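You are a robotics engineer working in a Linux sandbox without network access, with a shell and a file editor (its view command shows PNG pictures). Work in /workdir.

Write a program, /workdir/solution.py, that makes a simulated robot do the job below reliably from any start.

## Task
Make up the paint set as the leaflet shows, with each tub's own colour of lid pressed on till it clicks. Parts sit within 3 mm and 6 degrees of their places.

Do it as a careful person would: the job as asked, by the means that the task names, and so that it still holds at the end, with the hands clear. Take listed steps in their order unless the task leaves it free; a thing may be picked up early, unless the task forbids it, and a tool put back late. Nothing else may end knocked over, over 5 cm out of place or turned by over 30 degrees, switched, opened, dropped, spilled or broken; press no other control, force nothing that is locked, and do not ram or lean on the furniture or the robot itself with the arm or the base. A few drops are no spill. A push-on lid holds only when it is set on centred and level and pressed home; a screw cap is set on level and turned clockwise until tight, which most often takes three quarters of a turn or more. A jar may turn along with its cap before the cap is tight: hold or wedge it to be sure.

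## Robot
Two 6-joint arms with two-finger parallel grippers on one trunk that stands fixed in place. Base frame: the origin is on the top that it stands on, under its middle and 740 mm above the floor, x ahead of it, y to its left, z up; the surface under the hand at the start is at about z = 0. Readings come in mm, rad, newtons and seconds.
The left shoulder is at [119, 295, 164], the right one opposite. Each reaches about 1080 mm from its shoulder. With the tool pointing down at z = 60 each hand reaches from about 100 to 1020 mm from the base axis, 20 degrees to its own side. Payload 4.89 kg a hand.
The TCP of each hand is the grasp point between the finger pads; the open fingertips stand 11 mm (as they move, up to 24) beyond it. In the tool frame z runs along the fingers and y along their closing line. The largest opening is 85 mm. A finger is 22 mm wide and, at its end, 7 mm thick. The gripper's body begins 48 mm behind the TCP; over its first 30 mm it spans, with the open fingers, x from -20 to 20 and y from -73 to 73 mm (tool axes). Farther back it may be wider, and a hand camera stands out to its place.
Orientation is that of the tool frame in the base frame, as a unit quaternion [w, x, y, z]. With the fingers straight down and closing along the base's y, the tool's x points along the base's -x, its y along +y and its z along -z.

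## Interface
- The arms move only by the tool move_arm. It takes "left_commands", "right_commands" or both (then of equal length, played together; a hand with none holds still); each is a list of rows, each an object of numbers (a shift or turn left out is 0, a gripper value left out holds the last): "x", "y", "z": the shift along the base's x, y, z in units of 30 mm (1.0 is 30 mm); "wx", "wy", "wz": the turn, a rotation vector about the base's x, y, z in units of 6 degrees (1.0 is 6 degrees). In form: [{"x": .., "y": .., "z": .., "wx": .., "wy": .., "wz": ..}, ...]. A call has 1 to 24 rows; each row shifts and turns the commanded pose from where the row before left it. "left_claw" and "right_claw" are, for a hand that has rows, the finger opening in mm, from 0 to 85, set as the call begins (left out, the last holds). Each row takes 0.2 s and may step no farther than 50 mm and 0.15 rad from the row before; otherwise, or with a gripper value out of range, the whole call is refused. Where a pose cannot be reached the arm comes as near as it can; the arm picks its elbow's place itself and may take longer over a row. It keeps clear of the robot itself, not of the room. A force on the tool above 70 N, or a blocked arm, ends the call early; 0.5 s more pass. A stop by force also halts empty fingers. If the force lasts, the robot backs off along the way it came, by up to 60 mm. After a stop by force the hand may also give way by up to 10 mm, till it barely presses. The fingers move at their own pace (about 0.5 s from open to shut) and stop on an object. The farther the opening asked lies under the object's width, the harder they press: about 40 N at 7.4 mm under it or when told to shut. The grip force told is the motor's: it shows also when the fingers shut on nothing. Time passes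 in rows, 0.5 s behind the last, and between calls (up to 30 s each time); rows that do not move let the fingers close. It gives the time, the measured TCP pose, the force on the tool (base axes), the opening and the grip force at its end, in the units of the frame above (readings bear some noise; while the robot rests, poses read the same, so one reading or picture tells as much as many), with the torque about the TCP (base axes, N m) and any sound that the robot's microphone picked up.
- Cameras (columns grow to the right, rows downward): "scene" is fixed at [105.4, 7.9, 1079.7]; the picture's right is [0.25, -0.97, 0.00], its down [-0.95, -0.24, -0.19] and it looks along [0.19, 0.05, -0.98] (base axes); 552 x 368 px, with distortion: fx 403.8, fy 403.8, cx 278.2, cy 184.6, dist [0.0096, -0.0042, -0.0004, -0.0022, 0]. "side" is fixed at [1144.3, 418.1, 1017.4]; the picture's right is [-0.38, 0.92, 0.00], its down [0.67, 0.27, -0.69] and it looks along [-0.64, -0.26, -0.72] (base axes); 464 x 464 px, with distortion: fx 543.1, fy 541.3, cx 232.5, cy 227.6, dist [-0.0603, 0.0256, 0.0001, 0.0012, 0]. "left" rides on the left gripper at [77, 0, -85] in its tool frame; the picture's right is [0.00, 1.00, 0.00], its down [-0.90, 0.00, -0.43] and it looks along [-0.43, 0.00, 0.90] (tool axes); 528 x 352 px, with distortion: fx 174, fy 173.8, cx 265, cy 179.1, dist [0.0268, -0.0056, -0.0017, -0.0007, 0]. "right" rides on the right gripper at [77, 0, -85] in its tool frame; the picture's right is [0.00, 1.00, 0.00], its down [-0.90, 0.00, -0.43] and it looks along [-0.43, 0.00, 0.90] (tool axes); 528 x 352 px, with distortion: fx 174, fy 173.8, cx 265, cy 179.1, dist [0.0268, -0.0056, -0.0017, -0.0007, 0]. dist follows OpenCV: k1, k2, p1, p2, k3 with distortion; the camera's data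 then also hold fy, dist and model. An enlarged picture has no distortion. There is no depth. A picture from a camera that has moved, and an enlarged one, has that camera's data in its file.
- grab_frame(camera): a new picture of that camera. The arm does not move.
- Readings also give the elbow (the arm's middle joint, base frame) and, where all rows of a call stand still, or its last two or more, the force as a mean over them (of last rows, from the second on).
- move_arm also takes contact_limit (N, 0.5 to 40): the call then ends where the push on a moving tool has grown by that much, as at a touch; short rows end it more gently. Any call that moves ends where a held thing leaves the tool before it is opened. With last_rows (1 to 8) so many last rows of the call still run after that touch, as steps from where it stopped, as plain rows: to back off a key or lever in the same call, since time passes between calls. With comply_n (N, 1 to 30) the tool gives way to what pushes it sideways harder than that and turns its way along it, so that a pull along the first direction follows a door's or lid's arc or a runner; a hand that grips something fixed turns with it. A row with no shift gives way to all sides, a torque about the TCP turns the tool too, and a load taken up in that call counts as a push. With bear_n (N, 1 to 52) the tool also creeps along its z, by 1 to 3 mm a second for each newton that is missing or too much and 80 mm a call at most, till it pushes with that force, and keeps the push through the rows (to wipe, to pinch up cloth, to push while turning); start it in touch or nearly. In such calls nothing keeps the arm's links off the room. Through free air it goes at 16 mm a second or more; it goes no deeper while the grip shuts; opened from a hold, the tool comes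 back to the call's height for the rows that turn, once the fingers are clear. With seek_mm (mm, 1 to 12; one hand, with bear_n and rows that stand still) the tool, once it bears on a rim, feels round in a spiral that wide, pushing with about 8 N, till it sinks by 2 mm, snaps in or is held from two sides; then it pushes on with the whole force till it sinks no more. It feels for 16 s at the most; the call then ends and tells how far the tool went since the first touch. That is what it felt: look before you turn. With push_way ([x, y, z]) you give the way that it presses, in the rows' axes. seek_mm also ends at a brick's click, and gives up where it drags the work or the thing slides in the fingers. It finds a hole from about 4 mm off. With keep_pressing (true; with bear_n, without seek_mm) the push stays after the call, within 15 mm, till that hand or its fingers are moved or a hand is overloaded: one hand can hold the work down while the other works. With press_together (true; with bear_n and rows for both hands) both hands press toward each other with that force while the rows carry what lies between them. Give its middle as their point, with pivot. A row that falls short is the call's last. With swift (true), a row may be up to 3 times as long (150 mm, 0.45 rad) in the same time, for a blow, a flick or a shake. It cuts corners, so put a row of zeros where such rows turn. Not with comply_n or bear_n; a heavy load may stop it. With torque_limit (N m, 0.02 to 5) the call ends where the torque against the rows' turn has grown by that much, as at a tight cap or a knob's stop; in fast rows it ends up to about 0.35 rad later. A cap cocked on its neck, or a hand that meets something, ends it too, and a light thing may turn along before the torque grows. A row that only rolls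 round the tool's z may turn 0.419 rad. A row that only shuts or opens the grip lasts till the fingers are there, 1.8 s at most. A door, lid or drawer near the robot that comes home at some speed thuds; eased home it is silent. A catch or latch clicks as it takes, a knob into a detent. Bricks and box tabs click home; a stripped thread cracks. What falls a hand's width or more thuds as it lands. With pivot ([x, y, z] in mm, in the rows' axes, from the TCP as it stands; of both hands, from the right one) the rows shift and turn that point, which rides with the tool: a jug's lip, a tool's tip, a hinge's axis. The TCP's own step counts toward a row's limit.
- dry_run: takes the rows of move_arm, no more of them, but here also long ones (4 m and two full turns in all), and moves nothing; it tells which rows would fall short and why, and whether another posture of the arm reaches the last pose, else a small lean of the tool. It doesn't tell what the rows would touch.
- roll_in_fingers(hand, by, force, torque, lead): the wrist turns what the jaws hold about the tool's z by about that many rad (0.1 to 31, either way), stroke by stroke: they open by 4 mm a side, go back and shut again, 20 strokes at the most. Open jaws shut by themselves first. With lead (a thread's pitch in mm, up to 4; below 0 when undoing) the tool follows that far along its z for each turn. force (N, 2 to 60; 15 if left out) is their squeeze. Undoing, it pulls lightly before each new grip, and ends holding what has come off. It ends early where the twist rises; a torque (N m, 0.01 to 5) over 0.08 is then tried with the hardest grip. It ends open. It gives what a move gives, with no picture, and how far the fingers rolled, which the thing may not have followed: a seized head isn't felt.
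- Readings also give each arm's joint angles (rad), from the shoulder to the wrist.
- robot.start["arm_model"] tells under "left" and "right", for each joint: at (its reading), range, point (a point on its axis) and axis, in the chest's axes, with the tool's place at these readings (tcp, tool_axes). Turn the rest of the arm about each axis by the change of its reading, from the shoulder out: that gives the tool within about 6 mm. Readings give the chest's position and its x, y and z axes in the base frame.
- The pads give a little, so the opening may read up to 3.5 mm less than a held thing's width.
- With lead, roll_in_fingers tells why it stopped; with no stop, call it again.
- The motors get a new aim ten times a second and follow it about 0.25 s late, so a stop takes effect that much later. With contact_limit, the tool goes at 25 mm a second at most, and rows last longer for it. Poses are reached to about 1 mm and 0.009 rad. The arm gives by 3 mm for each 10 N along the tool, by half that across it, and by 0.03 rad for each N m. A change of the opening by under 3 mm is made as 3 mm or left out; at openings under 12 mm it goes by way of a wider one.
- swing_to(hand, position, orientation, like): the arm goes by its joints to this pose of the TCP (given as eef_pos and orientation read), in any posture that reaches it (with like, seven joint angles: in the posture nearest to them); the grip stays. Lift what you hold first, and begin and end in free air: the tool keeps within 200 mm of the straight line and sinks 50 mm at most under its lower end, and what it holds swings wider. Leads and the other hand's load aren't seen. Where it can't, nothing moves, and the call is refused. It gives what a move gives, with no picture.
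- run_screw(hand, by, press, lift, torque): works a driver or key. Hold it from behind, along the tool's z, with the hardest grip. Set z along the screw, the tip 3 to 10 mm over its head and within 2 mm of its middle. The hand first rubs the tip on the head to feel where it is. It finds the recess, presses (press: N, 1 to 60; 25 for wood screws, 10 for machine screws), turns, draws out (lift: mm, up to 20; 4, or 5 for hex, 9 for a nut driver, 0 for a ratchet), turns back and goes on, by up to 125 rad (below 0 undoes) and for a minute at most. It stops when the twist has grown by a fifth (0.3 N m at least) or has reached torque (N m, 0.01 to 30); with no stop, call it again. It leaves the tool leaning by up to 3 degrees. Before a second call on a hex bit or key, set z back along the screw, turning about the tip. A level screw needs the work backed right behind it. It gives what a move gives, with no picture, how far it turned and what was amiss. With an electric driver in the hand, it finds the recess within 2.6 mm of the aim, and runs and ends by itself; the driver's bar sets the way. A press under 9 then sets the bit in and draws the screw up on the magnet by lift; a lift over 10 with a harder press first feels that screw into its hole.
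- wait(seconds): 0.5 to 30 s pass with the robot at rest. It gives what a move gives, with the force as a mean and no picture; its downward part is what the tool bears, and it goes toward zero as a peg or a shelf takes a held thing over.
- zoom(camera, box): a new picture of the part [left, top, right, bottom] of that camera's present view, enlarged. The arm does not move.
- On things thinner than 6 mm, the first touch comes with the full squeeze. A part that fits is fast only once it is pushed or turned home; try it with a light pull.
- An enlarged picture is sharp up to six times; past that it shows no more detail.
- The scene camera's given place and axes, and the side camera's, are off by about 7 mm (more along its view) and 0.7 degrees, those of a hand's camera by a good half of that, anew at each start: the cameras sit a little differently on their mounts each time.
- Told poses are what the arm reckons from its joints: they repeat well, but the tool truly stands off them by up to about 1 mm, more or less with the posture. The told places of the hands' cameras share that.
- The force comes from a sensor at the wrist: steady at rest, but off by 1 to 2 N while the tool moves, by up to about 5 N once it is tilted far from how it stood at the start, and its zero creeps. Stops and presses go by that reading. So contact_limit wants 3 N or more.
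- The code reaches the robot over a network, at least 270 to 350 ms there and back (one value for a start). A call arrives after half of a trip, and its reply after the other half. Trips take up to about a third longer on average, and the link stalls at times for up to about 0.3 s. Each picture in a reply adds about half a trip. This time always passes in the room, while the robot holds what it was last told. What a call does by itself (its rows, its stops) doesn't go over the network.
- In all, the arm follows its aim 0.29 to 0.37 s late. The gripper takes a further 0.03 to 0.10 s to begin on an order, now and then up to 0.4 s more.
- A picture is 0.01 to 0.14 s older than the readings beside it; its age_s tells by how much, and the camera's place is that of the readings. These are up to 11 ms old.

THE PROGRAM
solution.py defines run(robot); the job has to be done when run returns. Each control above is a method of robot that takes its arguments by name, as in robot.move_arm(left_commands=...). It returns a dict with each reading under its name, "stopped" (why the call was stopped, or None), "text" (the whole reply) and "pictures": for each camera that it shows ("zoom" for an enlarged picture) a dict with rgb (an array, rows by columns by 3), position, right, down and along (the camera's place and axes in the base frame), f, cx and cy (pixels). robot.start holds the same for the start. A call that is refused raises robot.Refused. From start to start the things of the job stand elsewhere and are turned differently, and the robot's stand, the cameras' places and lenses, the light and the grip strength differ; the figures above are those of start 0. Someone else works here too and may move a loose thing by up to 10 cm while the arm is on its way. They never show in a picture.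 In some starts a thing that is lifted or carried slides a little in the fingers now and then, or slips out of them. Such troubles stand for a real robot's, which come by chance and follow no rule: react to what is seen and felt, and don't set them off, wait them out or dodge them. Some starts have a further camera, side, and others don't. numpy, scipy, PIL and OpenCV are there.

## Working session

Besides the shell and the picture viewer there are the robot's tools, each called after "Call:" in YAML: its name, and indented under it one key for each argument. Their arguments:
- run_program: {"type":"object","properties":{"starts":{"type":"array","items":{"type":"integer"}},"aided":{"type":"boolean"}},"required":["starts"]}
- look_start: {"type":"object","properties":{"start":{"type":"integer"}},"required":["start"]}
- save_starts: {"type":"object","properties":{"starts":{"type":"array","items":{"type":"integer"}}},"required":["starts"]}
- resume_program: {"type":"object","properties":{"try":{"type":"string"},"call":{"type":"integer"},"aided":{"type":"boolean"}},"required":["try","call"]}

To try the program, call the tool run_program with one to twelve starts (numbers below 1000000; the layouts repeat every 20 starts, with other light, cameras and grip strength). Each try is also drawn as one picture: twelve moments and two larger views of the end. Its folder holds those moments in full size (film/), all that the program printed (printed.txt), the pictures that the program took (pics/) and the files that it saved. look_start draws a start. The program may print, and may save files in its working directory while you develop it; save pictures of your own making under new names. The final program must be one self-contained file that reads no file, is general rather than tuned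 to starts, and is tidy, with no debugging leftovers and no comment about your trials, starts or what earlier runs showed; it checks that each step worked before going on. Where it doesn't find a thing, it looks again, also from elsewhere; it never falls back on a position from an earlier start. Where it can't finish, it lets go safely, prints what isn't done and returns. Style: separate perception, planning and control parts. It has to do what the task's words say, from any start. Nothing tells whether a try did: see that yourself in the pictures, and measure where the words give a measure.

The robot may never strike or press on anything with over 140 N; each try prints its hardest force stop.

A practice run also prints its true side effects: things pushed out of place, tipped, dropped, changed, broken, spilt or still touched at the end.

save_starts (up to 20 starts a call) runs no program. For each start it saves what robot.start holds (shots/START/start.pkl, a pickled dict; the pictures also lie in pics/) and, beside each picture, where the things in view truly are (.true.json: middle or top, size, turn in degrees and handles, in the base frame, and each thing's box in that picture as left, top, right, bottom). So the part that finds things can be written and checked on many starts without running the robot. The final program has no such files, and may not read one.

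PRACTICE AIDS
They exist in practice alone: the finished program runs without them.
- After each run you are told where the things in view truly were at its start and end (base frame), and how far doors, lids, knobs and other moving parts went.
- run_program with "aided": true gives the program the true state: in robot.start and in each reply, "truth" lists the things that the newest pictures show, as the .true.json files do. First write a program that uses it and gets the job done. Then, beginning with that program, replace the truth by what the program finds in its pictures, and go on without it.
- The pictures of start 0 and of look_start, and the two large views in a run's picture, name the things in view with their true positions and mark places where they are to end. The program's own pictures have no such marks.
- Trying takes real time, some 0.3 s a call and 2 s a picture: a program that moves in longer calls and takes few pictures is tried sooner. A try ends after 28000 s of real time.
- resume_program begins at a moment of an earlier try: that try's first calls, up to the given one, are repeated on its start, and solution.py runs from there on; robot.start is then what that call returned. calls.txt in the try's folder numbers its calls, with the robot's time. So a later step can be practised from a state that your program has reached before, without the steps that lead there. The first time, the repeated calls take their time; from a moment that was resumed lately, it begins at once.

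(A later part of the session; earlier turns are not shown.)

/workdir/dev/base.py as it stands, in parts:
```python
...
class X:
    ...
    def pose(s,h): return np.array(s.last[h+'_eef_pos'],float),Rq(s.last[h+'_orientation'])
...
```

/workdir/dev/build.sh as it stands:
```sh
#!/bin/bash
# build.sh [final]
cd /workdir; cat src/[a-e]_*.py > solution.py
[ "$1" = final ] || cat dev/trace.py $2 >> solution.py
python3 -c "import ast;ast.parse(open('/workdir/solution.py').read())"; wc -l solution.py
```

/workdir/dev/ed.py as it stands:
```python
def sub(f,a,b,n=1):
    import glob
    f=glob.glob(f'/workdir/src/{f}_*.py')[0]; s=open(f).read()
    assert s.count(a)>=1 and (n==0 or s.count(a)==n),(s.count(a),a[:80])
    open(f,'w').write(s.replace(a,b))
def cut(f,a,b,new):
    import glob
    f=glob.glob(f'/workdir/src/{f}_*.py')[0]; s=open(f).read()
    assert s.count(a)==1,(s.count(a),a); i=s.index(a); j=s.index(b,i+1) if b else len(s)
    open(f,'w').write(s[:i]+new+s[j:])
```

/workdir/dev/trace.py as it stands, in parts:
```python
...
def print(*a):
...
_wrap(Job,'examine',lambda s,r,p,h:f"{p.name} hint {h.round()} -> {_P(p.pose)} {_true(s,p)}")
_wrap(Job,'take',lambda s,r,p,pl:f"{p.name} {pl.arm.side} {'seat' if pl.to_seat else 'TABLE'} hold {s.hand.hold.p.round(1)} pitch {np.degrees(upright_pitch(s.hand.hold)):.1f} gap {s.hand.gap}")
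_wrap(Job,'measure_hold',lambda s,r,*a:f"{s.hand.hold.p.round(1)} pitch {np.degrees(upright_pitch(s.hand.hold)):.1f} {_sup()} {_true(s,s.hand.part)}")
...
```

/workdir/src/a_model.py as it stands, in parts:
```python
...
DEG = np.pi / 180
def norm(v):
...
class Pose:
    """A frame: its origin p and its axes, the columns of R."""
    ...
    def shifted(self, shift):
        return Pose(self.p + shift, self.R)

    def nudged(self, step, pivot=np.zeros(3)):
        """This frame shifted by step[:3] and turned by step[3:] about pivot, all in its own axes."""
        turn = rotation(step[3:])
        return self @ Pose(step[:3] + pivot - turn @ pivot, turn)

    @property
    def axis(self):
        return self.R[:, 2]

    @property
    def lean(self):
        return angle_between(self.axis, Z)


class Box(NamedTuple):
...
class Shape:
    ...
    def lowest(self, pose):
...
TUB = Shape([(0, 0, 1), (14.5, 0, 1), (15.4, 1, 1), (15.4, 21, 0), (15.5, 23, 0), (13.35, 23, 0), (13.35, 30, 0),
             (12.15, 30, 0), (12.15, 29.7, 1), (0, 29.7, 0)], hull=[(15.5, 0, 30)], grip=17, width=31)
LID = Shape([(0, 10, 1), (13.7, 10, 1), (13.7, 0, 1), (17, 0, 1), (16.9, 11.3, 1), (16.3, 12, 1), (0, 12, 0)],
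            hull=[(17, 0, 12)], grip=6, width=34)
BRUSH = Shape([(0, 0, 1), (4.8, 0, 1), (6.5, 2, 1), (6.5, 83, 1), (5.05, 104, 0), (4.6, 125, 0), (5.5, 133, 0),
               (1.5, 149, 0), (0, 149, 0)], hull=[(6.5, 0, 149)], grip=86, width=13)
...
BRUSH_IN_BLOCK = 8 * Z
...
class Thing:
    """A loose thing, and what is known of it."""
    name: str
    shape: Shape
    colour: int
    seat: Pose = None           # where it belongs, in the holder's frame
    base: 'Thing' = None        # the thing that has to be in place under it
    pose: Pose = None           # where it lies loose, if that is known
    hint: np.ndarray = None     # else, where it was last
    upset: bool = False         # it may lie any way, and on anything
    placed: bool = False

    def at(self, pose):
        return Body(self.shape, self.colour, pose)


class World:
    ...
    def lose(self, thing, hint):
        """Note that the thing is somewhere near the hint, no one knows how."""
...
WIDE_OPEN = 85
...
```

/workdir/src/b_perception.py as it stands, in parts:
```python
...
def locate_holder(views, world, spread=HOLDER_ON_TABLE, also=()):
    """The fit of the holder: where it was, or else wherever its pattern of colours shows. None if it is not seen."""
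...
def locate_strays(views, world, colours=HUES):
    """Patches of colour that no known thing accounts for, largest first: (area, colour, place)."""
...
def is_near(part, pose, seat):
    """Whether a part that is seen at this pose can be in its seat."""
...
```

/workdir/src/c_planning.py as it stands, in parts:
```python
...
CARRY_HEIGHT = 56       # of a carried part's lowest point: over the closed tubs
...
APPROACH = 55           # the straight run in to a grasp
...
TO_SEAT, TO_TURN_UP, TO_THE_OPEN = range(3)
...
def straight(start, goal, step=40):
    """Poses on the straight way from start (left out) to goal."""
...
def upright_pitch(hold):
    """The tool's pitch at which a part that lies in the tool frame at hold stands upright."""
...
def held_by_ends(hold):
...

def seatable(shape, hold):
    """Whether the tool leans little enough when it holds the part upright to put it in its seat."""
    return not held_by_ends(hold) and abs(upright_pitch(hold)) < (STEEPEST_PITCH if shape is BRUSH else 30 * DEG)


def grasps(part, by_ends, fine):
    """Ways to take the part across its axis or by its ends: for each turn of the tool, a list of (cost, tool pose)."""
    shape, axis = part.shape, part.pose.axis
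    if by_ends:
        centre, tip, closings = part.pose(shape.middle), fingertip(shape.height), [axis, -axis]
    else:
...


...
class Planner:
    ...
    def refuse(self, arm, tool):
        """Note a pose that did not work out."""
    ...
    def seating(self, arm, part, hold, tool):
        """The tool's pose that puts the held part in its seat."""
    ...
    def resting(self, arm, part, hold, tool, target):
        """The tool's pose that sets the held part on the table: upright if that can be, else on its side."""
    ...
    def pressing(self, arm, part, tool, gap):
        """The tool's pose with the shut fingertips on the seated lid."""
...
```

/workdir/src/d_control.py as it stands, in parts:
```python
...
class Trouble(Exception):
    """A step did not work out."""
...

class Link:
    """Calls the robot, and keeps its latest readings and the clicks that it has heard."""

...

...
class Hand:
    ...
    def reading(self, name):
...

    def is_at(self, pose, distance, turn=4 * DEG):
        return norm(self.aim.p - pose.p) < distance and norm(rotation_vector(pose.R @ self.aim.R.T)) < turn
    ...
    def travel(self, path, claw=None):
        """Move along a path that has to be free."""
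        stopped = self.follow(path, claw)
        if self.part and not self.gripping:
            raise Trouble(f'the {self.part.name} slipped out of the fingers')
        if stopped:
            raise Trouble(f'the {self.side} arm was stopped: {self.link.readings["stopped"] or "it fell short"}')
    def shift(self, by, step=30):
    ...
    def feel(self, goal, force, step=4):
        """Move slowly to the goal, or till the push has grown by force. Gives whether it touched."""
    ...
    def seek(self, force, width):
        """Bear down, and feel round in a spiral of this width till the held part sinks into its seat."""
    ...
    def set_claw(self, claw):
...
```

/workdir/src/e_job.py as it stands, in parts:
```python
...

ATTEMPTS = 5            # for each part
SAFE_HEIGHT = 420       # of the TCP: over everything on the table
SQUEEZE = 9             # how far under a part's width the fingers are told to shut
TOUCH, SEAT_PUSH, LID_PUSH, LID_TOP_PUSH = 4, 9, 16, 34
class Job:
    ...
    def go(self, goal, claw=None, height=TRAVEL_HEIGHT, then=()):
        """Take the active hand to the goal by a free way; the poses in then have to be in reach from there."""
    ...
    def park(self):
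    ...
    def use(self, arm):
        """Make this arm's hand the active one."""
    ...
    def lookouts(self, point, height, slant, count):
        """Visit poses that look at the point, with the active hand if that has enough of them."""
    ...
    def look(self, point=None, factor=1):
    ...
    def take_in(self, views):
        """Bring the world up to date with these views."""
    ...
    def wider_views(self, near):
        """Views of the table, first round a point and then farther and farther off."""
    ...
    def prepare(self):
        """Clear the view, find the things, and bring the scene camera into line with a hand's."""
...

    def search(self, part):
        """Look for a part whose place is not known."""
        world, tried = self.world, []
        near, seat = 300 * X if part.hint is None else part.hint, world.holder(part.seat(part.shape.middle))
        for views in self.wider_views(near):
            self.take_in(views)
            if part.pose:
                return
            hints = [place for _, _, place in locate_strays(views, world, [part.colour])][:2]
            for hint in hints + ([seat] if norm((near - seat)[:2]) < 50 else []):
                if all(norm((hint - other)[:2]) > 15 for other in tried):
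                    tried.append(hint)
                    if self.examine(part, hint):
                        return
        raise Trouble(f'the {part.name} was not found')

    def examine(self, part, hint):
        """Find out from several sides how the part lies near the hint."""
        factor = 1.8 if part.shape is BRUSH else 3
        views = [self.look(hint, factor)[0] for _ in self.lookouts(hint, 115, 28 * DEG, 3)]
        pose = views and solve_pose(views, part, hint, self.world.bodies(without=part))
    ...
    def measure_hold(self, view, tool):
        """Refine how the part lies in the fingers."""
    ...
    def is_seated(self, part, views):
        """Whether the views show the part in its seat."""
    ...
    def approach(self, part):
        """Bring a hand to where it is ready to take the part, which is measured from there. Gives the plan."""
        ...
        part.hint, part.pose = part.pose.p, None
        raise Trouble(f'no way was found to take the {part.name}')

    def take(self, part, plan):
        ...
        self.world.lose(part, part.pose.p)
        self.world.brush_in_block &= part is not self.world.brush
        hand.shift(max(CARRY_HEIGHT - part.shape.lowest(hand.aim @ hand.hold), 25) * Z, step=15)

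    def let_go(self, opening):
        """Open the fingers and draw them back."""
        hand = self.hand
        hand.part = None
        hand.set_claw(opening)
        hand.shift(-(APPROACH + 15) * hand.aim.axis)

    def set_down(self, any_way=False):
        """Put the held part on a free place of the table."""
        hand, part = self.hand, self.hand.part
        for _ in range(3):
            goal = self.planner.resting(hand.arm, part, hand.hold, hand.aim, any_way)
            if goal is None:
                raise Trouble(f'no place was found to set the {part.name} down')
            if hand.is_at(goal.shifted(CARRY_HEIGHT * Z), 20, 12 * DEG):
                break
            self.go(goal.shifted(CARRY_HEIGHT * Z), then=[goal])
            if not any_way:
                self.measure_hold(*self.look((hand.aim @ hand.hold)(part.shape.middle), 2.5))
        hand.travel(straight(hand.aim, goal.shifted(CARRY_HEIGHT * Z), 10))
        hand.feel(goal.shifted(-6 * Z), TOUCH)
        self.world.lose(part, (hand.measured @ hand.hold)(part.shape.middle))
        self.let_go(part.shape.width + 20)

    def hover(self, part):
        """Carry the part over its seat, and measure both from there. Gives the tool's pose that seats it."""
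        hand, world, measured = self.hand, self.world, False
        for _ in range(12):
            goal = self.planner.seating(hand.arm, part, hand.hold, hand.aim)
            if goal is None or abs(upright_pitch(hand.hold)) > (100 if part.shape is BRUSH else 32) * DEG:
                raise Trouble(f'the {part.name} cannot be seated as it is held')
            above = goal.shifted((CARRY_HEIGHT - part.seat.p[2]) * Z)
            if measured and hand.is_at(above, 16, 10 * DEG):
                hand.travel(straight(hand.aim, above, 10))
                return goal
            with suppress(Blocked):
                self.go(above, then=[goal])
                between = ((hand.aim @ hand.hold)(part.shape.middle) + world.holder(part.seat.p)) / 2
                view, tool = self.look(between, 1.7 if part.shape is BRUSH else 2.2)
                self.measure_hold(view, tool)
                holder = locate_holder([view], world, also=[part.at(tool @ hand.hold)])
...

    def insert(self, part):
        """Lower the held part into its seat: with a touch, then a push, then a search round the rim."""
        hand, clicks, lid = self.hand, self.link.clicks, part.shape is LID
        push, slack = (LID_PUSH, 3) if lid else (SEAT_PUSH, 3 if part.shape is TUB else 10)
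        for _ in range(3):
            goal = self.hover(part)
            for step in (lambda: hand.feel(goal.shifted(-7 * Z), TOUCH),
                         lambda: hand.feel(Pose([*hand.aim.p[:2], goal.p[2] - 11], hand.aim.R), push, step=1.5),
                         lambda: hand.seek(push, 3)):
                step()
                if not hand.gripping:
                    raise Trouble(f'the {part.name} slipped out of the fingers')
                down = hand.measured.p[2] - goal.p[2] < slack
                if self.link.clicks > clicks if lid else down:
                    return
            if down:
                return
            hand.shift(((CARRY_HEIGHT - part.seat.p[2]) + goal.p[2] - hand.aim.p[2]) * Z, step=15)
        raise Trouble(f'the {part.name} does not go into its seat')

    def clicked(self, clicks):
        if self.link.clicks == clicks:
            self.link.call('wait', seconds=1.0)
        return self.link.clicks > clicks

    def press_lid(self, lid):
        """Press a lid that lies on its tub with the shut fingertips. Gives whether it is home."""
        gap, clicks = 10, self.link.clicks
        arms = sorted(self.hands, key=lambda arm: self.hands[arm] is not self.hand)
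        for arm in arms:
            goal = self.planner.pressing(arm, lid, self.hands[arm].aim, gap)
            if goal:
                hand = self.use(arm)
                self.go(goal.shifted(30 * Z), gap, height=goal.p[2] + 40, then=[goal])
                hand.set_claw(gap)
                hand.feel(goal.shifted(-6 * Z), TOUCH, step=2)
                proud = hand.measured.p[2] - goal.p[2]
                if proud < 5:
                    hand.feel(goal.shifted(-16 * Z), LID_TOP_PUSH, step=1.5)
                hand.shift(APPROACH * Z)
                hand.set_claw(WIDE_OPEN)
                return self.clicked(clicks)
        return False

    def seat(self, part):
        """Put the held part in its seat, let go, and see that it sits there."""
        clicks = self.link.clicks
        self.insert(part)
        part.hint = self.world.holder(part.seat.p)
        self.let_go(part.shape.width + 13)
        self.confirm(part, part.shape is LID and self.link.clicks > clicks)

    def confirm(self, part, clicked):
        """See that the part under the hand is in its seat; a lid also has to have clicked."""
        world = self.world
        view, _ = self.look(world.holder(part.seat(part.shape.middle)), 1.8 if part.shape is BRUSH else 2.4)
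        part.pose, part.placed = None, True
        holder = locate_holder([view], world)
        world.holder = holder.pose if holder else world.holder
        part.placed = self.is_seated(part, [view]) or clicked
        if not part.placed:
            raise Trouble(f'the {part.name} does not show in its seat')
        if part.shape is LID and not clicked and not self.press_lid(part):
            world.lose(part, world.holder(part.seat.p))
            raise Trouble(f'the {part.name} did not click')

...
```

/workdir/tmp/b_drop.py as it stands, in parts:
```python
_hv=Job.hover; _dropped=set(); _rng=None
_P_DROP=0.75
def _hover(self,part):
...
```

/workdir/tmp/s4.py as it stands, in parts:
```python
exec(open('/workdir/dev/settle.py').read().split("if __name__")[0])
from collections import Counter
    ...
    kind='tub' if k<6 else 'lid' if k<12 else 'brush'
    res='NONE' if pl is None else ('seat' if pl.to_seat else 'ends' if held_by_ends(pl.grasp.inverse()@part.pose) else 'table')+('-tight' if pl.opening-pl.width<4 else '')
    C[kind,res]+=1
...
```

```bash
cd /workdir; cat > tmp/e.py <<'EOF'
import sys; sys.path.insert(0,'/workdir/dev')
from ed import *
cut('c','def seatable','def grasps','''def seatable(shape, hold, slack=0.0):
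    """Whether the tool leans little enough, when it holds the part upright, to put it in its seat."""
    return not held_by_ends(hold) and abs(upright_pitch(hold)) < (56 if shape is BRUSH else 27) * DEG + slack


''')
sub('d','''class Link:''','''class Stuck(Trouble):
    """A part cannot be found or cannot be taken."""


class Link:''')
sub('a',"    placed: bool = False\n","    placed: bool = False\n    clicked: bool = False\n")
cut('e','    def search(self, part):','    def examine','''    def search(self, part):
        """Look for a part whose place is not known: at stray patches of its colour, and where it may have sunk in."""
        world, tried = self.world, []
        near = 300 * X if part.hint is None else part.hint
        for views in self.wider_views(near):
            self.take_in(views)
            if part.pose:
                return
            holes = [world.holder @ part.seat]
            if part is world.brush and world.block.pose:
                holes.append(world.block.pose.shifted(BRUSH_IN_BLOCK))
            hints = [place for _, _, place in locate_strays(views, world, [part.colour])][:2]
            for hint in hints + [hole(part.shape.middle) for hole in holes if norm((near - hole.p)[:2]) < 50]:
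                if all(norm(hint - other) > 15 for other in tried):
                    tried.append(hint)
                    if self.examine(part, hint):
                        return
        raise Stuck(f'the {part.name} was not found')

''')
sub('e',"raise Trouble(f'no way was found to take","raise Stuck(f'no way was found to take")
cut('e','    def let_go(self','    def insert(self','''    def let_go(self, opening):
        """Open the fingers and draw them back."""
        hand = self.hand
        hand.part = None
        hand.set_claw(opening)
        hand.shift(-(APPROACH + 15) * hand.aim.axis)

    def set_down(self, target):
        """Put the held part on a free place of the table."""
        hand, part = self.hand, self.hand.part
        if target == TO_TURN_UP:
            self.measure_hold(*self.look(hand.load.middle, 2.5))
        for _ in range(5):
            goal = self.planner.resting(hand.arm, part, hand.hold, hand.aim, target)
            if goal is None:
                break
            with suppress(Blocked):
                self.go(goal.shifted(CARRY_HEIGHT * Z), then=[goal])
                hand.feel(goal.shifted(-6 * Z), TOUCH)
                if hand.measured.p[2] < goal.p[2] + 8:
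                    part.hint = hand.load.middle
                    return self.let_go(hand.gap + 20)
                self.planner.refuse(hand.arm, goal)
                hand.shift(CARRY_HEIGHT * Z)
                self.take_in([self.look()[0]])
        raise Trouble(f'no place was found to set the {part.name} down')

    def hover(self, part):
        """Carry the part over its seat, and measure both from there. Gives the tool's pose that seats it."""
        hand, world, measured, searched = self.hand, self.world, False, False
        for _ in range(10):
            goal = self.planner.seating(hand.arm, part, hand.hold, hand.aim)
            if goal is None or not seatable(part.shape, hand.hold, 7 * DEG):
                raise Trouble(f'the {part.name} cannot be seated as it is held')
            above = goal.shifted((CARRY_HEIGHT - part.seat.p[2]) * Z)
            if measured and hand.is_at(above, 16, 10 * DEG):
                hand.travel(straight(hand.aim, above, 10))
                return goal
            with suppress(Blocked):
                self.go(above, then=[goal])
                between = (hand.load.middle + world.holder(part.seat.p)) / 2
                view, tool = self.look(between, 1.7 if part.shape is BRUSH else 2.2)
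                self.measure_hold(view, tool)
                holder = locate_holder([view], world, also=[part.at(tool @ hand.hold)])
                measured = searched or holder is not None
                if holder:
                    world.holder = holder.pose
                elif not searched:
                    searched = any(map(self.take_in, chain([[self.look()[0]]], self.wider_views(world.holder.p))))
                    if not searched:
                        raise Trouble('the holder was not found')
        raise Trouble(f'the {part.name} could not be brought over its seat')

''')
cut('e','    def insert(self','    def clicked(self','''    def insert(self, part):
        """Lower the held part into its seat: with a touch, then a push, then a search round the rim."""
        hand, clicks, lid = self.hand, self.link.clicks, part.shape is LID
        push, slack = (LID_PUSH, 3) if lid else (SEAT_PUSH, 3 if part.shape is TUB else 10)
        for _ in range(3):
            goal = self.hover(part)
            for step in (lambda: hand.feel(goal.shifted(-7 * Z), TOUCH),
                         lambda: hand.feel(Pose([*hand.aim.p[:2], goal.p[2] - 11], hand.aim.R), push, step=1.5),
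                         lambda: hand.seek(push, 3)):
                step()
                hand.check_grip()
                part.clicked, left = self.link.clicks > clicks, hand.measured.p[2] - goal.p[2]
                if part.clicked if lid else left < slack:
                    return
                if left < -9 and abs(hand.reading('ft_force')[2]) < TOUCH:
                    self.world.lose(part.base, self.world.holder(part.seat.p))
                    raise Trouble(f'the {part.base.name} is not under its lid')
            if left < slack:
                return
            hand.shift((CARRY_HEIGHT - part.seat.p[2] - left) * Z, step=15)
        raise Trouble(f'the {part.name} does not go into its seat')

''')
cut('e','    def clicked(self',None,'''    def press_lid(self, lid):
        """Press a lid that lies on its tub with the shut fingertips, and listen for its click."""
        gap, clicks = 10, self.link.clicks
        for arm in sorted(self.hands, key=lambda arm: self.hands[arm] is not self.hand):
            goal = self.planner.pressing(arm, lid, self.hands[arm].aim, gap)
            if goal:
                hand = self.use(arm)
                self.go(goal.shifted(30 * Z), gap, height=goal.p[2] + 40, then=[goal])
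                hand.set_claw(gap)
                hand.feel(goal.shifted(-6 * Z), TOUCH, step=2)
                if hand.measured.p[2] < goal.p[2] + 5:
                    hand.feel(goal.shifted(-16 * Z), LID_TOP_PUSH, step=1.5)
                hand.shift(APPROACH * Z)
                hand.set_claw(WIDE_OPEN)
                lid.clicked = self.link.clicks > clicks
                return

    def seat(self, part):
        """Put the held part in its seat, let go, and see that it sits there."""
        world, clicks = self.world, self.link.clicks
        self.insert(part)
        part.hint = world.holder(part.seat(part.shape.middle))
        self.let_go(part.shape.width + 13)
        view, _ = self.look(part.hint, 1.8 if part.shape is BRUSH else 2.4)
        part.clicked = part.shape is LID and self.link.clicks > clicks
        holder = locate_holder([view], world, also=[part.at(world.holder @ part.seat)])
        world.holder = holder.pose if holder else world.holder
        if not (self.is_seated(part, [view]) or part.clicked):
            raise Trouble(f'the {part.name} does not show in its seat')
        if not self.accept(part):
            raise Trouble(f'the {part.name} did not click')

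    def accept(self, part):
        """Take a part that shows in its seat as placed; a lid has to have clicked, and is pressed if it has not."""
        if part.shape is LID and not part.clicked:
            self.press_lid(part)
        part.placed = part.shape is not LID or part.clicked
        if part.placed:
            part.pose = None
        return part.placed

    def recover(self, trouble):
        """After trouble: leave the hand empty and clear of things."""
        print(f'Trouble: {trouble}.')
        hand = self.hand
        if hand and hand.part and hand.gripping:
            with suppress(Trouble):
                self.set_down(TO_THE_OPEN)
        if hand and hand.part:
            with suppress(Trouble):
                if hand.gripping:
                    hand.feel(hand.aim.shifted(-(hand.part.shape.lowest(hand.load.pose) + 6) * Z), TOUCH)
                hand.part.hint = hand.load.middle
                if hand.gripping:
                    self.let_go(hand.gap + 13)
            hand.part = None
        if hand and hand.aim.p[2] < CLEAR_HEIGHT:
            with suppress(Trouble):
                hand.shift((CLEAR_HEIGHT - hand.aim.p[2]) * Z)

    # ---- The steps ---------------------------------------------------------------------------------------------------

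    def install(self, part):
        """Get one part into its seat, wherever and however it lies."""
        self.planner.refused.clear()
        patience = ATTEMPTS
        while patience > 0 and not part.placed and (part.base is None or part.base.placed):
            patience -= 1
            try:
                if part.pose is None:
                    self.search(part)
                if not (is_near(part, part.pose, self.world.holder @ part.seat) and self.accept(part)):
                    plan = self.approach(part)
                    self.take(part, plan)
                    if plan.target == TO_SEAT:
                        self.seat(part)
                    else:
                        self.set_down(plan.target)
            except Trouble as trouble:
                patience -= 4 * isinstance(trouble, Stuck)
                self.recover(trouble)

    def inspect(self):
        """Look at the set from two sides; a part that does not show in its seat is to be done again."""
        world = self.world
        middle = world.holder(25 * X + 30 * Z)
        views = [self.look(middle, 1.6)[0] for _ in self.lookouts(middle, 215, 25 * DEG, 2)]
        holder = views and locate_holder(views, world)
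        if holder:
            world.holder = holder.pose
            covered = [part.base for part in world.parts if part.placed]
            for part in world.parts:
                if part.placed and part not in covered and not self.is_seated(part, views):
                    print(f'Trouble: the {part.name} no longer shows in its seat.')
                    world.lose(part, world.holder(part.seat(part.shape.middle)))

    def run(self):
        parts, prepared = self.world.parts, False
        for final in (False, False, True):
            try:
                if not prepared:
                    self.prepare()
                    prepared = True
                for part in parts:
                    self.install(part)
                if not final:
                    self.inspect()
            except Trouble as trouble:
                self.recover(trouble)
            if all(part.placed for part in parts):
                break
        with suppress(Trouble):
            self.park()
        undone = [part.name for part in parts if not part.placed]
        print(f'Not done: {", ".join(undone)}.' if undone else 'The paint set is made up.')


def run(robot):
    Job(robot).run()
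''')
sub('e',"part.clicked, left = self.link.clicks > clicks, hand.measured.p[2] - goal.p[2]\n                if part.clicked if lid else left < slack:","left = hand.measured.p[2] - goal.p[2]\n                if self.link.clicks > clicks if lid else left < slack:")
sub('e',"ATTEMPTS = 5            # for each part","ATTEMPTS = 10           # for each part")
sub('e',"SQUEEZE = 9 ","CLEAR_HEIGHT = 130      # of the TCP: over everything but the brush and the leaflet\nSQUEEZE = 9 ")
sub('d','''    def is_at(self''','''    @property
    def load(self):
        return self.part.at(self.measured @ self.hold)

    def check_grip(self):
        if self.part and not self.gripping:
            raise Trouble(f'the {self.part.name} slipped out of the fingers')

    def is_at(self''')
sub('d','''        if self.part and not self.gripping:
            raise Trouble(f'the {self.part.name} slipped out of the fingers')
        if stopped:''','''        self.check_grip()
        if stopped:''')
sub('e',"        self.world.brush_in_block &= part is not self.world.brush\n","        self.world.brush_in_block &= part is not self.world.brush\n        part.clicked = False\n")
sub('e',"part.shape.lowest(hand.aim @ hand.hold), 25)","part.shape.lowest(hand.load.pose), 25)")
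EOF
python3 tmp/e.py; sed -i "s/{'seat' if pl.to_seat else 'TABLE'}/{['seat','TURN','OPEN'][pl.target]} open{pl.opening}/; s/f\"{p.name} {r}\")/f\"{p.name} {p.clicked}\")/" dev/trace.py; sed -i "s/('seat' if pl.to_seat else 'ends' if held_by_ends(pl.grasp.inverse()@part.pose) else 'table')/['seat','turn','open'][pl.target]+('-ends' if held_by_ends(pl.grasp.inverse()@part.pose) else '')/" tmp/s4.py;  python3 tmp/s4.py 2 18 44 47 51 75; sed -n '/def take/,/def let_go/p' src/e_job.py
```

```text
18 7 orange lid holder open-tight at [34.  7. 19.] [329.  51.  19.] lean 161 dir 43 t 10.0
44 3 purple lid holder open-tight at [ 28. -54.  14.] [192.  96.  14.] lean 180 dir 150 t 11.6
47 3 purple lid holder open-tight at [ 32. -56.  14.] [192.  92.  14.] lean 180 dir 62 t 11.5
51 8 green lid path open-tight at [21.  9. 25.] [268.  97.  25.] lean 90 dir -41 t 9.3
75 5 blue lid holder open-ends-tight at [ 35. -15.  25.] [214.  55.  25.] lean 90 dir 128 t 6.5
[(('lid', 'open-ends-tight'), 1), (('lid', 'open-tight'), 4)]
    def take_in(self, views):
        """Bring the world up to date with these views."""
        holder = locate_holder(views, self.world)
        if holder:
            self.world.holder = holder.pose
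        locate_loose(views, self.world)
        return holder is not None

    def survey(self):
        """Park, and look at the whole table through the scene camera."""
        self.park()
        picture = self.link.picture('scene')
        full = View(picture, told_pose(picture).shifted(self.scene_shift), [])
        self.world.stand = locate_stand(full) or self.world.stand
        corners = full.project(np.array(list(product((0, 620), (-470, 470), [0]))))
        low, high = np.maximum(corners.min(0), 0), np.minimum(corners.max(0), full.size)
        views = []
        for first in product((0, 0.44), repeat=2):
            box = [*(low + np.array(first) * (high - low)), *(low + (np.array(first) + 0.56) * (high - low))]
            views.append(View(self.link.picture('scene', box), full.pose, self.screens()))
        return views

    def sweep(self, near):
        """Views through a hand's camera from above all of the table, beginning near a point."""
        points = np.array(list(product((170.0, 400.0), (-300.0, 0.0, 300.0), [0.0])))
        for point in points[np.argsort(norm(points - near))]:
            for _ in self.lookouts(point, 280, 10 * DEG, 1):
                yield [self.look()[0]]

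    def wider_views(self, near):
        """Views of the table, first round a point and then farther and farther off."""
        for _ in self.lookouts(near * [1, 1, 0], 220, 15 * DEG, 2):
            yield [self.look()[0]]
        if not (self.hand and self.hand.part):
            yield self.survey()
        yield from self.sweep(near)

    def calibrate(self):
        """Find how the active hand's camera truly sits, from views of the holder's rings."""
        hand, world = self.hand, self.world
        for _ in range(3):
            tools, fits = [], []
            goals = self.planner.lookouts(hand.arm, hand.aim, world.holder(14 * Z), 130, 12 * DEG, 4)
            for goal in goals:
                self.go(goal, WIDE_OPEN, height=goal.p[2] if tools else TRAVEL_HEIGHT)
                view, tool = self.look(world.holder(14 * Z), 2.2)
                fit = locate_holder([view], world, np.array([10, 10, 10, 0.02, 0.02, 0.1]))
                if fit:
                    tools.append(tool)
                    fits.append(fit)
            if len(fits) >= 3:
                camera, holder, misfit = calibrate(tools, fits, CAMERA)
                if misfit < 0.8:
                    hand.camera, hand.calibrated, world.holder = camera, True, holder
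                    return
            self.take_in([self.look()[0]])
        raise Trouble(f"the {hand.side} hand's camera could not be calibrated")

    def prepare(self):
        """Clear the view, find the things, and bring the scene camera into line with a hand's."""
        for hand in self.hands.values():
            hand.shift(max(SAFE_HEIGHT - hand.aim.p[2], 0) * Z, step=40)
        for hand in self.hands.values():
            self.hand = hand
            self.park()
        world = self.world
        views = self.survey()
        seen = world.holder if self.take_in(views) else None
        if not seen and not any(map(self.take_in, self.sweep(300 * X))):
            raise Trouble('the holder was not found')
        self.use(min(self.hands, key=lambda arm: abs(norm(world.holder.p - arm.foot) - 500)))
        self.calibrate()
        if seen and norm(world.holder.p - seen.p) < 30:
            self.scene_shift = world.holder.p - seen.p
            world.stand = world.stand and world.stand.shifted(self.scene_shift)
            for thing in world.parts + [world.block]:
                thing.pose = thing.pose and thing.pose.shifted(self.scene_shift)
        sweep = self.sweep(world.holder.p)
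        while world.missing() and (more := next(sweep, None)):
            self.take_in(more)
        world.strangers = [Balls.along((place, place + 60 * Z, 55)) for area, _, place in locate_strays(views, world)
                           if area > 1600 and all(norm(place - body.middle) > 110 for body in world.bodies())]

    def search(self, part):
        """Look for a part whose place is not known: at stray patches of its colour, and where it may have sunk in."""
        world, tried = self.world, []
        near = 300 * X if part.hint is None else part.hint
        for views in self.wider_views(near):
            self.take_in(views)
            if part.pose:
                return
            holes = [world.holder @ part.seat]
            if part is world.brush and world.block.pose:
                holes.append(world.block.pose.shifted(BRUSH_IN_BLOCK))
            hints = [place for _, _, place in locate_strays(views, world, [part.colour])][:2]
            for hint in hints + [hole(part.shape.middle) for hole in holes if norm((near - hole.p)[:2]) < 50]:
                if all(norm(hint - other) > 15 for other in tried):
                    tried.append(hint)
                    if self.examine(part, hint):
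                        return
        raise Stuck(f'the {part.name} was not found')

    def examine(self, part, hint):
        """Find out from several sides how the part lies near the hint."""
        factor = 1.8 if part.shape is BRUSH else 3
        views = [self.look(hint, factor)[0] for _ in self.lookouts(hint, 115, 28 * DEG, 3)]
        pose = views and solve_pose(views, part, hint, self.world.bodies(without=part))
        if pose:
            part.upset = pose.lean > 10 * DEG or pose.p[2] > 4
            self.world.move(part, pose if part.upset else Pose(pose(part.shape.middle) * [1, 1, 0]))
        return bool(pose)

    def measure(self, part):
        """Refine the place of the part under the hand. Gives whether it was there."""
        world = self.world
        view, _ = self.look(part.at(part.pose).middle, 2.5)
        thing = world.block if part is world.brush and world.brush_in_block else part
        others = [] if thing is world.block else world.bodies(without=part)
        was = thing.pose
        _, quality, guess = spot(view, thing.at(was), others, 20)
        if quality > 0.5:
            others = [part.at(guess.shifted(BRUSH_IN_BLOCK))] if thing is world.block else others
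            fit = fit_level([view], thing, guess, others)
            if fit.support > 0.6:
                world.move(thing, fit.pose)
                return True
        self.take_in([self.look()[0]])
        if norm(thing.pose.p - was.p) < 10:
            part.pose, part.hint, part.upset, thing.pose = None, was.p, thing is part, None
            raise Trouble(f'the {part.name} is not as it was seen')
        return False

    def measure_hold(self, view, tool):
        """Refine how the part lies in the fingers."""
        hand, others = self.hand, self.world.bodies()
        best = None
        for slide, pitch in product((0, 7, -7), (0, 0.25, -0.25, 0.6, -0.6)):
            guess = tool @ hand.hold.shifted(slide * Z).nudged(np.array([0, 0, 0, 0, pitch, 0]), hand.part.shape.grip)
            fit = fit_thing([view], hand.part, guess, others, IN_FINGERS * (1 if best is None else 3), (6, 3, 1.5, 1.2))
            best = fit if best is None or fit.support > best.support + 0.05 else best
            if best.support > 0.8:
                break
        if best.support < 0.55:
            raise Trouble(f'the {hand.part.name} does not show as expected in the fingers')
        hand.hold = tool.inverse() @ best.pose

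    def is_seated(self, part, views):
        """Whether the views show the part in its seat."""
        seat, others = self.world.holder @ part.seat, self.world.bodies(without=part)
        wobble = np.array([0, 0, 0, 0.03, 0.03, 0]) * (part.shape is BRUSH)
        fit = fit_thing(views, part, seat, others, IN_SEAT + wobble, reaches=(3, 1.5, 1.2))
        return fit.support > 0.55 and is_near(part, fit.pose, seat)

    # ---- Handling ----------------------------------------------------------------------------------------------------

    def approach(self, part):
        """Bring a hand to where it is ready to take the part, which is measured from there. Gives the plan."""
        measured, moves = False, 0
        for _ in range(30):
            tools = {arm: hand.aim for arm, hand in self.hands.items()}
            plan = self.planner.transfer(part, tools, self.hand and self.hand.arm)
            if plan is None or moves > 8:
                break
            hand = self.use(plan.arm)
            above = self.planner.overhead(plan)
            if measured and hand.is_at(plan.ready, 25, 20 * DEG):
                return plan
            with suppress(Blocked):
                if not hand.calibrated:
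                    self.calibrate()
                elif norm((hand.aim.p - plan.ready.p)[:2]) > 30:
                    self.go(above, plan.opening, then=[plan.ready, plan.grasp])
                    self.take_in([self.look()[0]])
                else:
                    self.go(plan.ready, plan.opening, height=min(hand.aim.p[2], above.p[2]), then=[plan.grasp])
                    measured = self.measure(part)
                moves += 1
        part.hint, part.pose = part.pose.p, None
        raise Stuck(f'no way was found to take the {part.name}')

    def take(self, part, plan):
        hand = self.hand
        if not hand.reaches([plan.ready, plan.grasp]):
            self.planner.refuse(plan.arm, plan.grasp)
            raise Trouble(f'the {part.name} is out of reach this way')
        hand.follow(straight(hand.aim, plan.ready, 10), plan.opening)
        if hand.feel(plan.grasp, TOUCH + 1) and norm(hand.aim.p - plan.grasp.p) > 2.5:
            self.planner.refuse(plan.arm, plan.grasp)
            hand.shift(-APPROACH * plan.grasp.axis)
            raise Trouble(f'the fingers met something on their way round the {part.name}')
        hand.set_claw(plan.width - SQUEEZE)
        if abs(hand.gap - plan.width) > 3.5:
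            self.let_go(plan.opening)
            raise Trouble(f'the fingers did not close on the {part.name}')
        hand.part, hand.hold = part, squared(part.shape, hand.measured.inverse() @ part.pose)
        self.world.lose(part, part.pose.p)
        self.world.brush_in_block &= part is not self.world.brush
        part.clicked = False
        hand.shift(max(CARRY_HEIGHT - part.shape.lowest(hand.load.pose), 25) * Z, step=15)

    def let_go(self, opening):
```

```bash
cd /workdir; cat > tmp/e.py <<'EOF'
import sys; sys.path.insert(0,'/workdir/dev')
from ed import *
sub('a',"    placed: bool = False\n","    examined: bool = False      # it was seen from several sides, and has not been reached for since\n    placed: bool = False\n")
sub('e',"            part.upset = pose.lean > 10 * DEG or pose.p[2] > 4\n","            part.examined, part.upset = True, pose.lean > 10 * DEG or pose.p[2] > 4\n")
sub('e',"""        if quality > 0.5:
            others = [part.at(guess""","""        if np.isnan(quality) and part.examined:
            return True
        if quality > 0.5:
            others = [part.at(guess""")
sub('e',"""    def take(self, part, plan):
        hand = self.hand
""","""    def take(self, part, plan):
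        \"\"\"Grip the part and lift it.\"\"\"
        hand, part.examined, part.clicked = self.hand, False, False
""")
sub('e',"        part.clicked = False\n        hand.shift(max","        hand.shift(max")
EOF
python3 tmp/e.py; sed -i 's/_P_DROP=0.75/_P_DROP=0.6/; s/^_SEED=0/_SEED=1/' tmp/b_drop.py; dev/build.sh dev tmp/b_drop.py
```

```text
1950 solution.py
```

Call:
run_program:
  starts: [27,28,29,23]
  aided: true

```text
start 27: the program ran to its end; ended at 3376 s after 1762 calls; force stops 0; side effects: none; picture: runs/013_start27/film.png
truly, at the start (base frame, mm): paint holder middle [322.0, 60.0, 19.0], turned -88.0 degrees; red paint tub middle [316.0, 257.0, 15.0], turned -65.0 degrees; orange paint tub middle [203.0, 128.0, 15.0], turned 151.0 degrees; yellow paint tub middle [138.0, 173.0, 15.0], turned 154.0 degrees; green paint tub middle [92.0, 231.0, 15.0], turned -82.0 degrees; blue paint tub middle [380.0, 289.0, 15.0], turned -128.0 degrees; purple paint tub middle [355.0, 368.0, 15.0], turned -158.0 degrees; chubby brush middle [446.0, -7.0, 83.0], turned -85.0 degrees; red tub lid middle [440.0, 106.0, 6.0], turned 59.0 degrees; orange tub lid middle [372.0, -119.0, 6.0], turned -127.0 degrees; yellow tub lid middle [341.0, -259.0, 6.0], turned 1.0 degrees; green tub lid middle [249.0, -277.0, 6.0], turned -70.0 degrees; blue tub lid middle [196.0, -91.0, 6.0], turned -87.0 degrees; purple tub lid middle [342.0, -192.0, 6.0], turned 87.0 degrees; leaflet middle [601.0, 128.0, 133.0], turned -93.0 degrees; brush block middle [446.0, -7.0, 18.0], turned -85.0 degrees
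truly, at the end (base frame, mm): paint holder middle [322.0, 60.0, 19.0], turned -88.0 degrees; red paint tub middle [349.0, 144.0, 23.0], turned -80.0 degrees; orange paint tub middle [351.0, 86.0, 23.0], turned 105.0 degrees; yellow paint tub middle [354.0, 28.0, 23.0], turned 124.0 degrees; green paint tub middle [289.0, 140.0, 23.0], turned 121.0 degrees; blue paint tub middle [291.0, 83.0, 23.0], turned -134.0 degrees; purple paint tub middle [294.0, 25.0, 23.0], turned -174.0 degrees; chubby brush middle [151.0, 91.0, 7.0], turned -45.0 degrees; red tub lid middle [349.0, 144.0, 37.0], turned 74.0 degrees; orange tub lid middle [351.0, 86.0, 37.0], turned 41.0 degrees; yellow tub lid middle [354.0, 28.0, 37.0], turned 83.0 degrees; green tub lid middle [289.0, 140.0, 37.0], turned -68.0 degrees; blue tub lid middle [291.0, 83.0, 37.0], turned -114.0 degrees; purple tub lid middle [294.0, 25.0, 37.0], turned -98.0 degrees
Not done: brush.

start 28: the program ran to its end; ended at 1746 s after 883 calls; force stops 0; side effects: none; picture: runs/013_start28/film.png
truly, at the start (base frame, mm): paint holder middle [259.0, 94.0, 19.0], turned -94.0 degrees; red paint tub middle [144.0, 81.0, 15.0], turned -70.0 degrees; orange paint tub middle [394.0, 205.0, 15.0], turned 120.0 degrees; yellow paint tub middle [185.0, 270.0, 15.0], turned -20.0 degrees; green paint tub middle [370.0, 32.0, 15.0], turned -117.0 degrees; blue paint tub middle [353.0, 283.0, 15.0], turned 152.0 degrees; purple paint tub middle [129.0, 299.0, 15.0], turned 27.0 degrees; chubby brush middle [327.0, -144.0, 83.0], turned -114.0 degrees; red tub lid middle [228.0, -127.0, 6.0], turned -28.0 degrees; orange tub lid middle [56.0, 92.0, 6.0], turned 25.0 degrees; yellow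 tub lid middle [110.0, -65.0, 6.0], turned -6.0 degrees; green tub lid middle [342.0, -227.0, 6.0], turned 161.0 degrees; blue tub lid middle [172.0, -205.0, 6.0], turned -153.0 degrees; purple tub lid middle [272.0, -269.0, 6.0], turned -96.0 degrees; sealed thickener tub middle [620.0, 590.0, 40.0], turned -78.0 degrees; leaflet middle [576.0, 168.0, 133.0], turned -90.0 degrees
truly, at the end (base frame, mm): paint holder middle [259.0, 94.0, 19.0], turned -94.0 degrees; red paint tub middle [296.0, 174.0, 23.0], turned -40.0 degrees; orange paint tub middle [291.0, 116.0, 23.0], turned 127.0 degrees; yellow paint tub middle [288.0, 58.0, 23.0], turned -36.0 degrees; green paint tub middle [236.0, 178.0, 23.0], turned -109.0 degrees; blue paint tub middle [232.0, 120.0, 23.0], turned 152.0 degrees; purple paint tub middle [227.0, 62.0, 23.0], turned 12.0 degrees; chubby brush middle [282.0, 2.0, 83.0], turned -114.0 degrees; red tub lid middle [296.0, 174.0, 37.0], turned -15.0 degrees; orange tub lid middle [291.0, 116.0, 37.0], turned 164.0 degrees; yellow tub lid middle [288.0, 58.0, 37.0], turned -6.0 degrees; green tub lid middle [236.0, 178.0, 37.0], turned -98.0 degrees; blue tub lid middle [232.0, 120.0, 37.0], turned -123.0 degrees; purple tub lid middle [227.0, 62.0, 37.0], turned -81.0 degrees
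The paint set is made up.

start 29: the program ran to its end; ended at 1810 s after 888 calls; force stops 0; side effects: none; picture: runs/013_start29/film.png
truly, at the start (base frame, mm): paint holder middle [222.0, 45.0, 19.0], turned -92.0 degrees; red paint tub middle [215.0, 348.0, 15.0], turned 4.0 degrees; orange paint tub middle [32.0, 151.0, 15.0], turned 110.0 degrees; yellow paint tub middle [101.0, 14.0, 15.0], turned -167.0 degrees; green paint tub middle [380.0, 105.0, 15.0], turned -113.0 degrees; blue paint tub middle [367.0, 314.0, 15.0], turned 73.0 degrees; purple paint tub middle [171.0, 258.0, 15.0], turned -91.0 degrees; chubby brush middle [348.0, 31.0, 83.0], turned -99.0 degrees; red tub lid middle [361.0, -131.0, 6.0], turned 15.0 degrees; orange tub lid middle [220.0, -214.0, 6.0], turned -106.0 degrees; yellow tub lid middle [380.0, -195.0, 6.0], turned -112.0 degrees; green tub lid middle [271.0, 244.0, 6.0], turned -130.0 degrees; blue tub lid middle [72.0, -81.0, 6.0], turned -85.0 degrees; purple tub lid middle [96.0, -143.0, 6.0], turned -137.0 degrees; leaflet middle [517.0, 178.0, 133.0], turned -88.0 degrees; sealed thickener tub middle [570.0, 590.0, 40.0], turned -78.0 degrees
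truly, at the end (base frame, mm): paint holder middle [222.0, 45.0, 19.0], turned -92.0 degrees; red paint tub middle [255.0, 126.0, 23.0], turned 131.0 degrees; orange paint tub middle [253.0, 68.0, 23.0], turned 80.0 degrees; yellow paint tub middle [251.0, 9.0, 23.0], turned 119.0 degrees; green paint tub middle [196.0, 128.0, 23.0], turned -98.0 degrees; blue paint tub middle [193.0, 69.0, 23.0], turned 72.0 degrees; purple paint tub middle [191.0, 12.0, 23.0], turned 143.0 degrees; chubby brush middle [248.0, -47.0, 83.0], turned -98.0 degrees; red tub lid middle [255.0, 126.0, 37.0], turned 30.0 degrees; orange tub lid middle [253.0, 68.0, 37.0], turned 173.0 degrees; yellow tub lid middle [251.0, 9.0, 37.0], turned -97.0 degrees; green tub lid middle [196.0, 128.0, 37.0], turned 61.0 degrees; blue tub lid middle [193.0, 69.0, 37.0], turned -10.0 degrees; purple tub lid middle [191.0, 12.0, 37.0], turned -121.0 degrees
The paint set is made up.

start 23: the program ran to its end; ended at 2406 s after 1146 calls; force stops 0; side effects: none; picture: runs/013_start23/film.png
truly, at the start (base frame, mm): paint holder middle [235.0, 129.0, 19.0], turned -57.0 degrees; red paint tub middle [423.0, 220.0, 15.0], turned 121.0 degrees; orange paint tub middle [504.0, 230.0, 15.0], turned -41.0 degrees; yellow paint tub middle [257.0, 322.0, 15.0], turned -47.0 degrees; green paint tub middle [401.0, 276.0, 15.0], turned 165.0 degrees; blue paint tub middle [487.0, 105.0, 15.0], turned 11.0 degrees; purple paint tub middle [418.0, 49.0, 15.0], turned -11.0 degrees; chubby brush middle [515.0, -67.0, 83.0], turned -95.0 degrees; red tub lid middle [361.0, -196.0, 6.0], turned 178.0 degrees; orange tub lid middle [287.0, -77.0, 6.0], turned -154.0 degrees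; yellow tub lid middle [207.0, -154.0, 6.0], turned -94.0 degrees; green tub lid middle [220.0, -239.0, 6.0], turned 125.0 degrees; blue tub lid middle [407.0, -69.0, 6.0], turned 4.0 degrees; purple tub lid middle [437.0, -210.0, 6.0], turned -70.0 degrees; sealed thickener tub middle [720.0, 590.0, 40.0], turned -78.0 degrees; brush block middle [515.0, -67.0, 18.0], turned -95.0 degrees
truly, at the end (base frame, mm): paint holder middle [231.0, 126.0, 19.0], turned -55.0 degrees; red paint tub middle [208.0, 211.0, 23.0], turned 166.0 degrees; orange paint tub middle [242.0, 163.0, 23.0], turned -25.0 degrees; yellow paint tub middle [275.0, 116.0, 23.0], turned -60.0 degrees; green paint tub middle [159.0, 176.0, 23.0], turned -180.0 degrees; blue paint tub middle [193.0, 129.0, 23.0], turned 125.0 degrees; purple paint tub middle [226.0, 82.0, 23.0], turned -102.0 degrees; chubby brush middle [308.0, 70.0, 83.0], turned -95.0 degrees; red tub lid middle [208.0, 211.0, 37.0], turned 134.0 degrees; orange tub lid middle [242.0, 163.0, 37.0], turned -137.0 degrees; yellow tub lid middle [275.0, 116.0, 37.0], turned -69.0 degrees; green tub lid middle [195.0, 165.0, 14.0], turned 59.0 degrees; blue tub lid middle [193.0, 129.0, 37.0], turned 55.0 degrees; purple tub lid middle [226.0, 82.0, 37.0], turned 32.0 degrees
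Not done: green lid.
```

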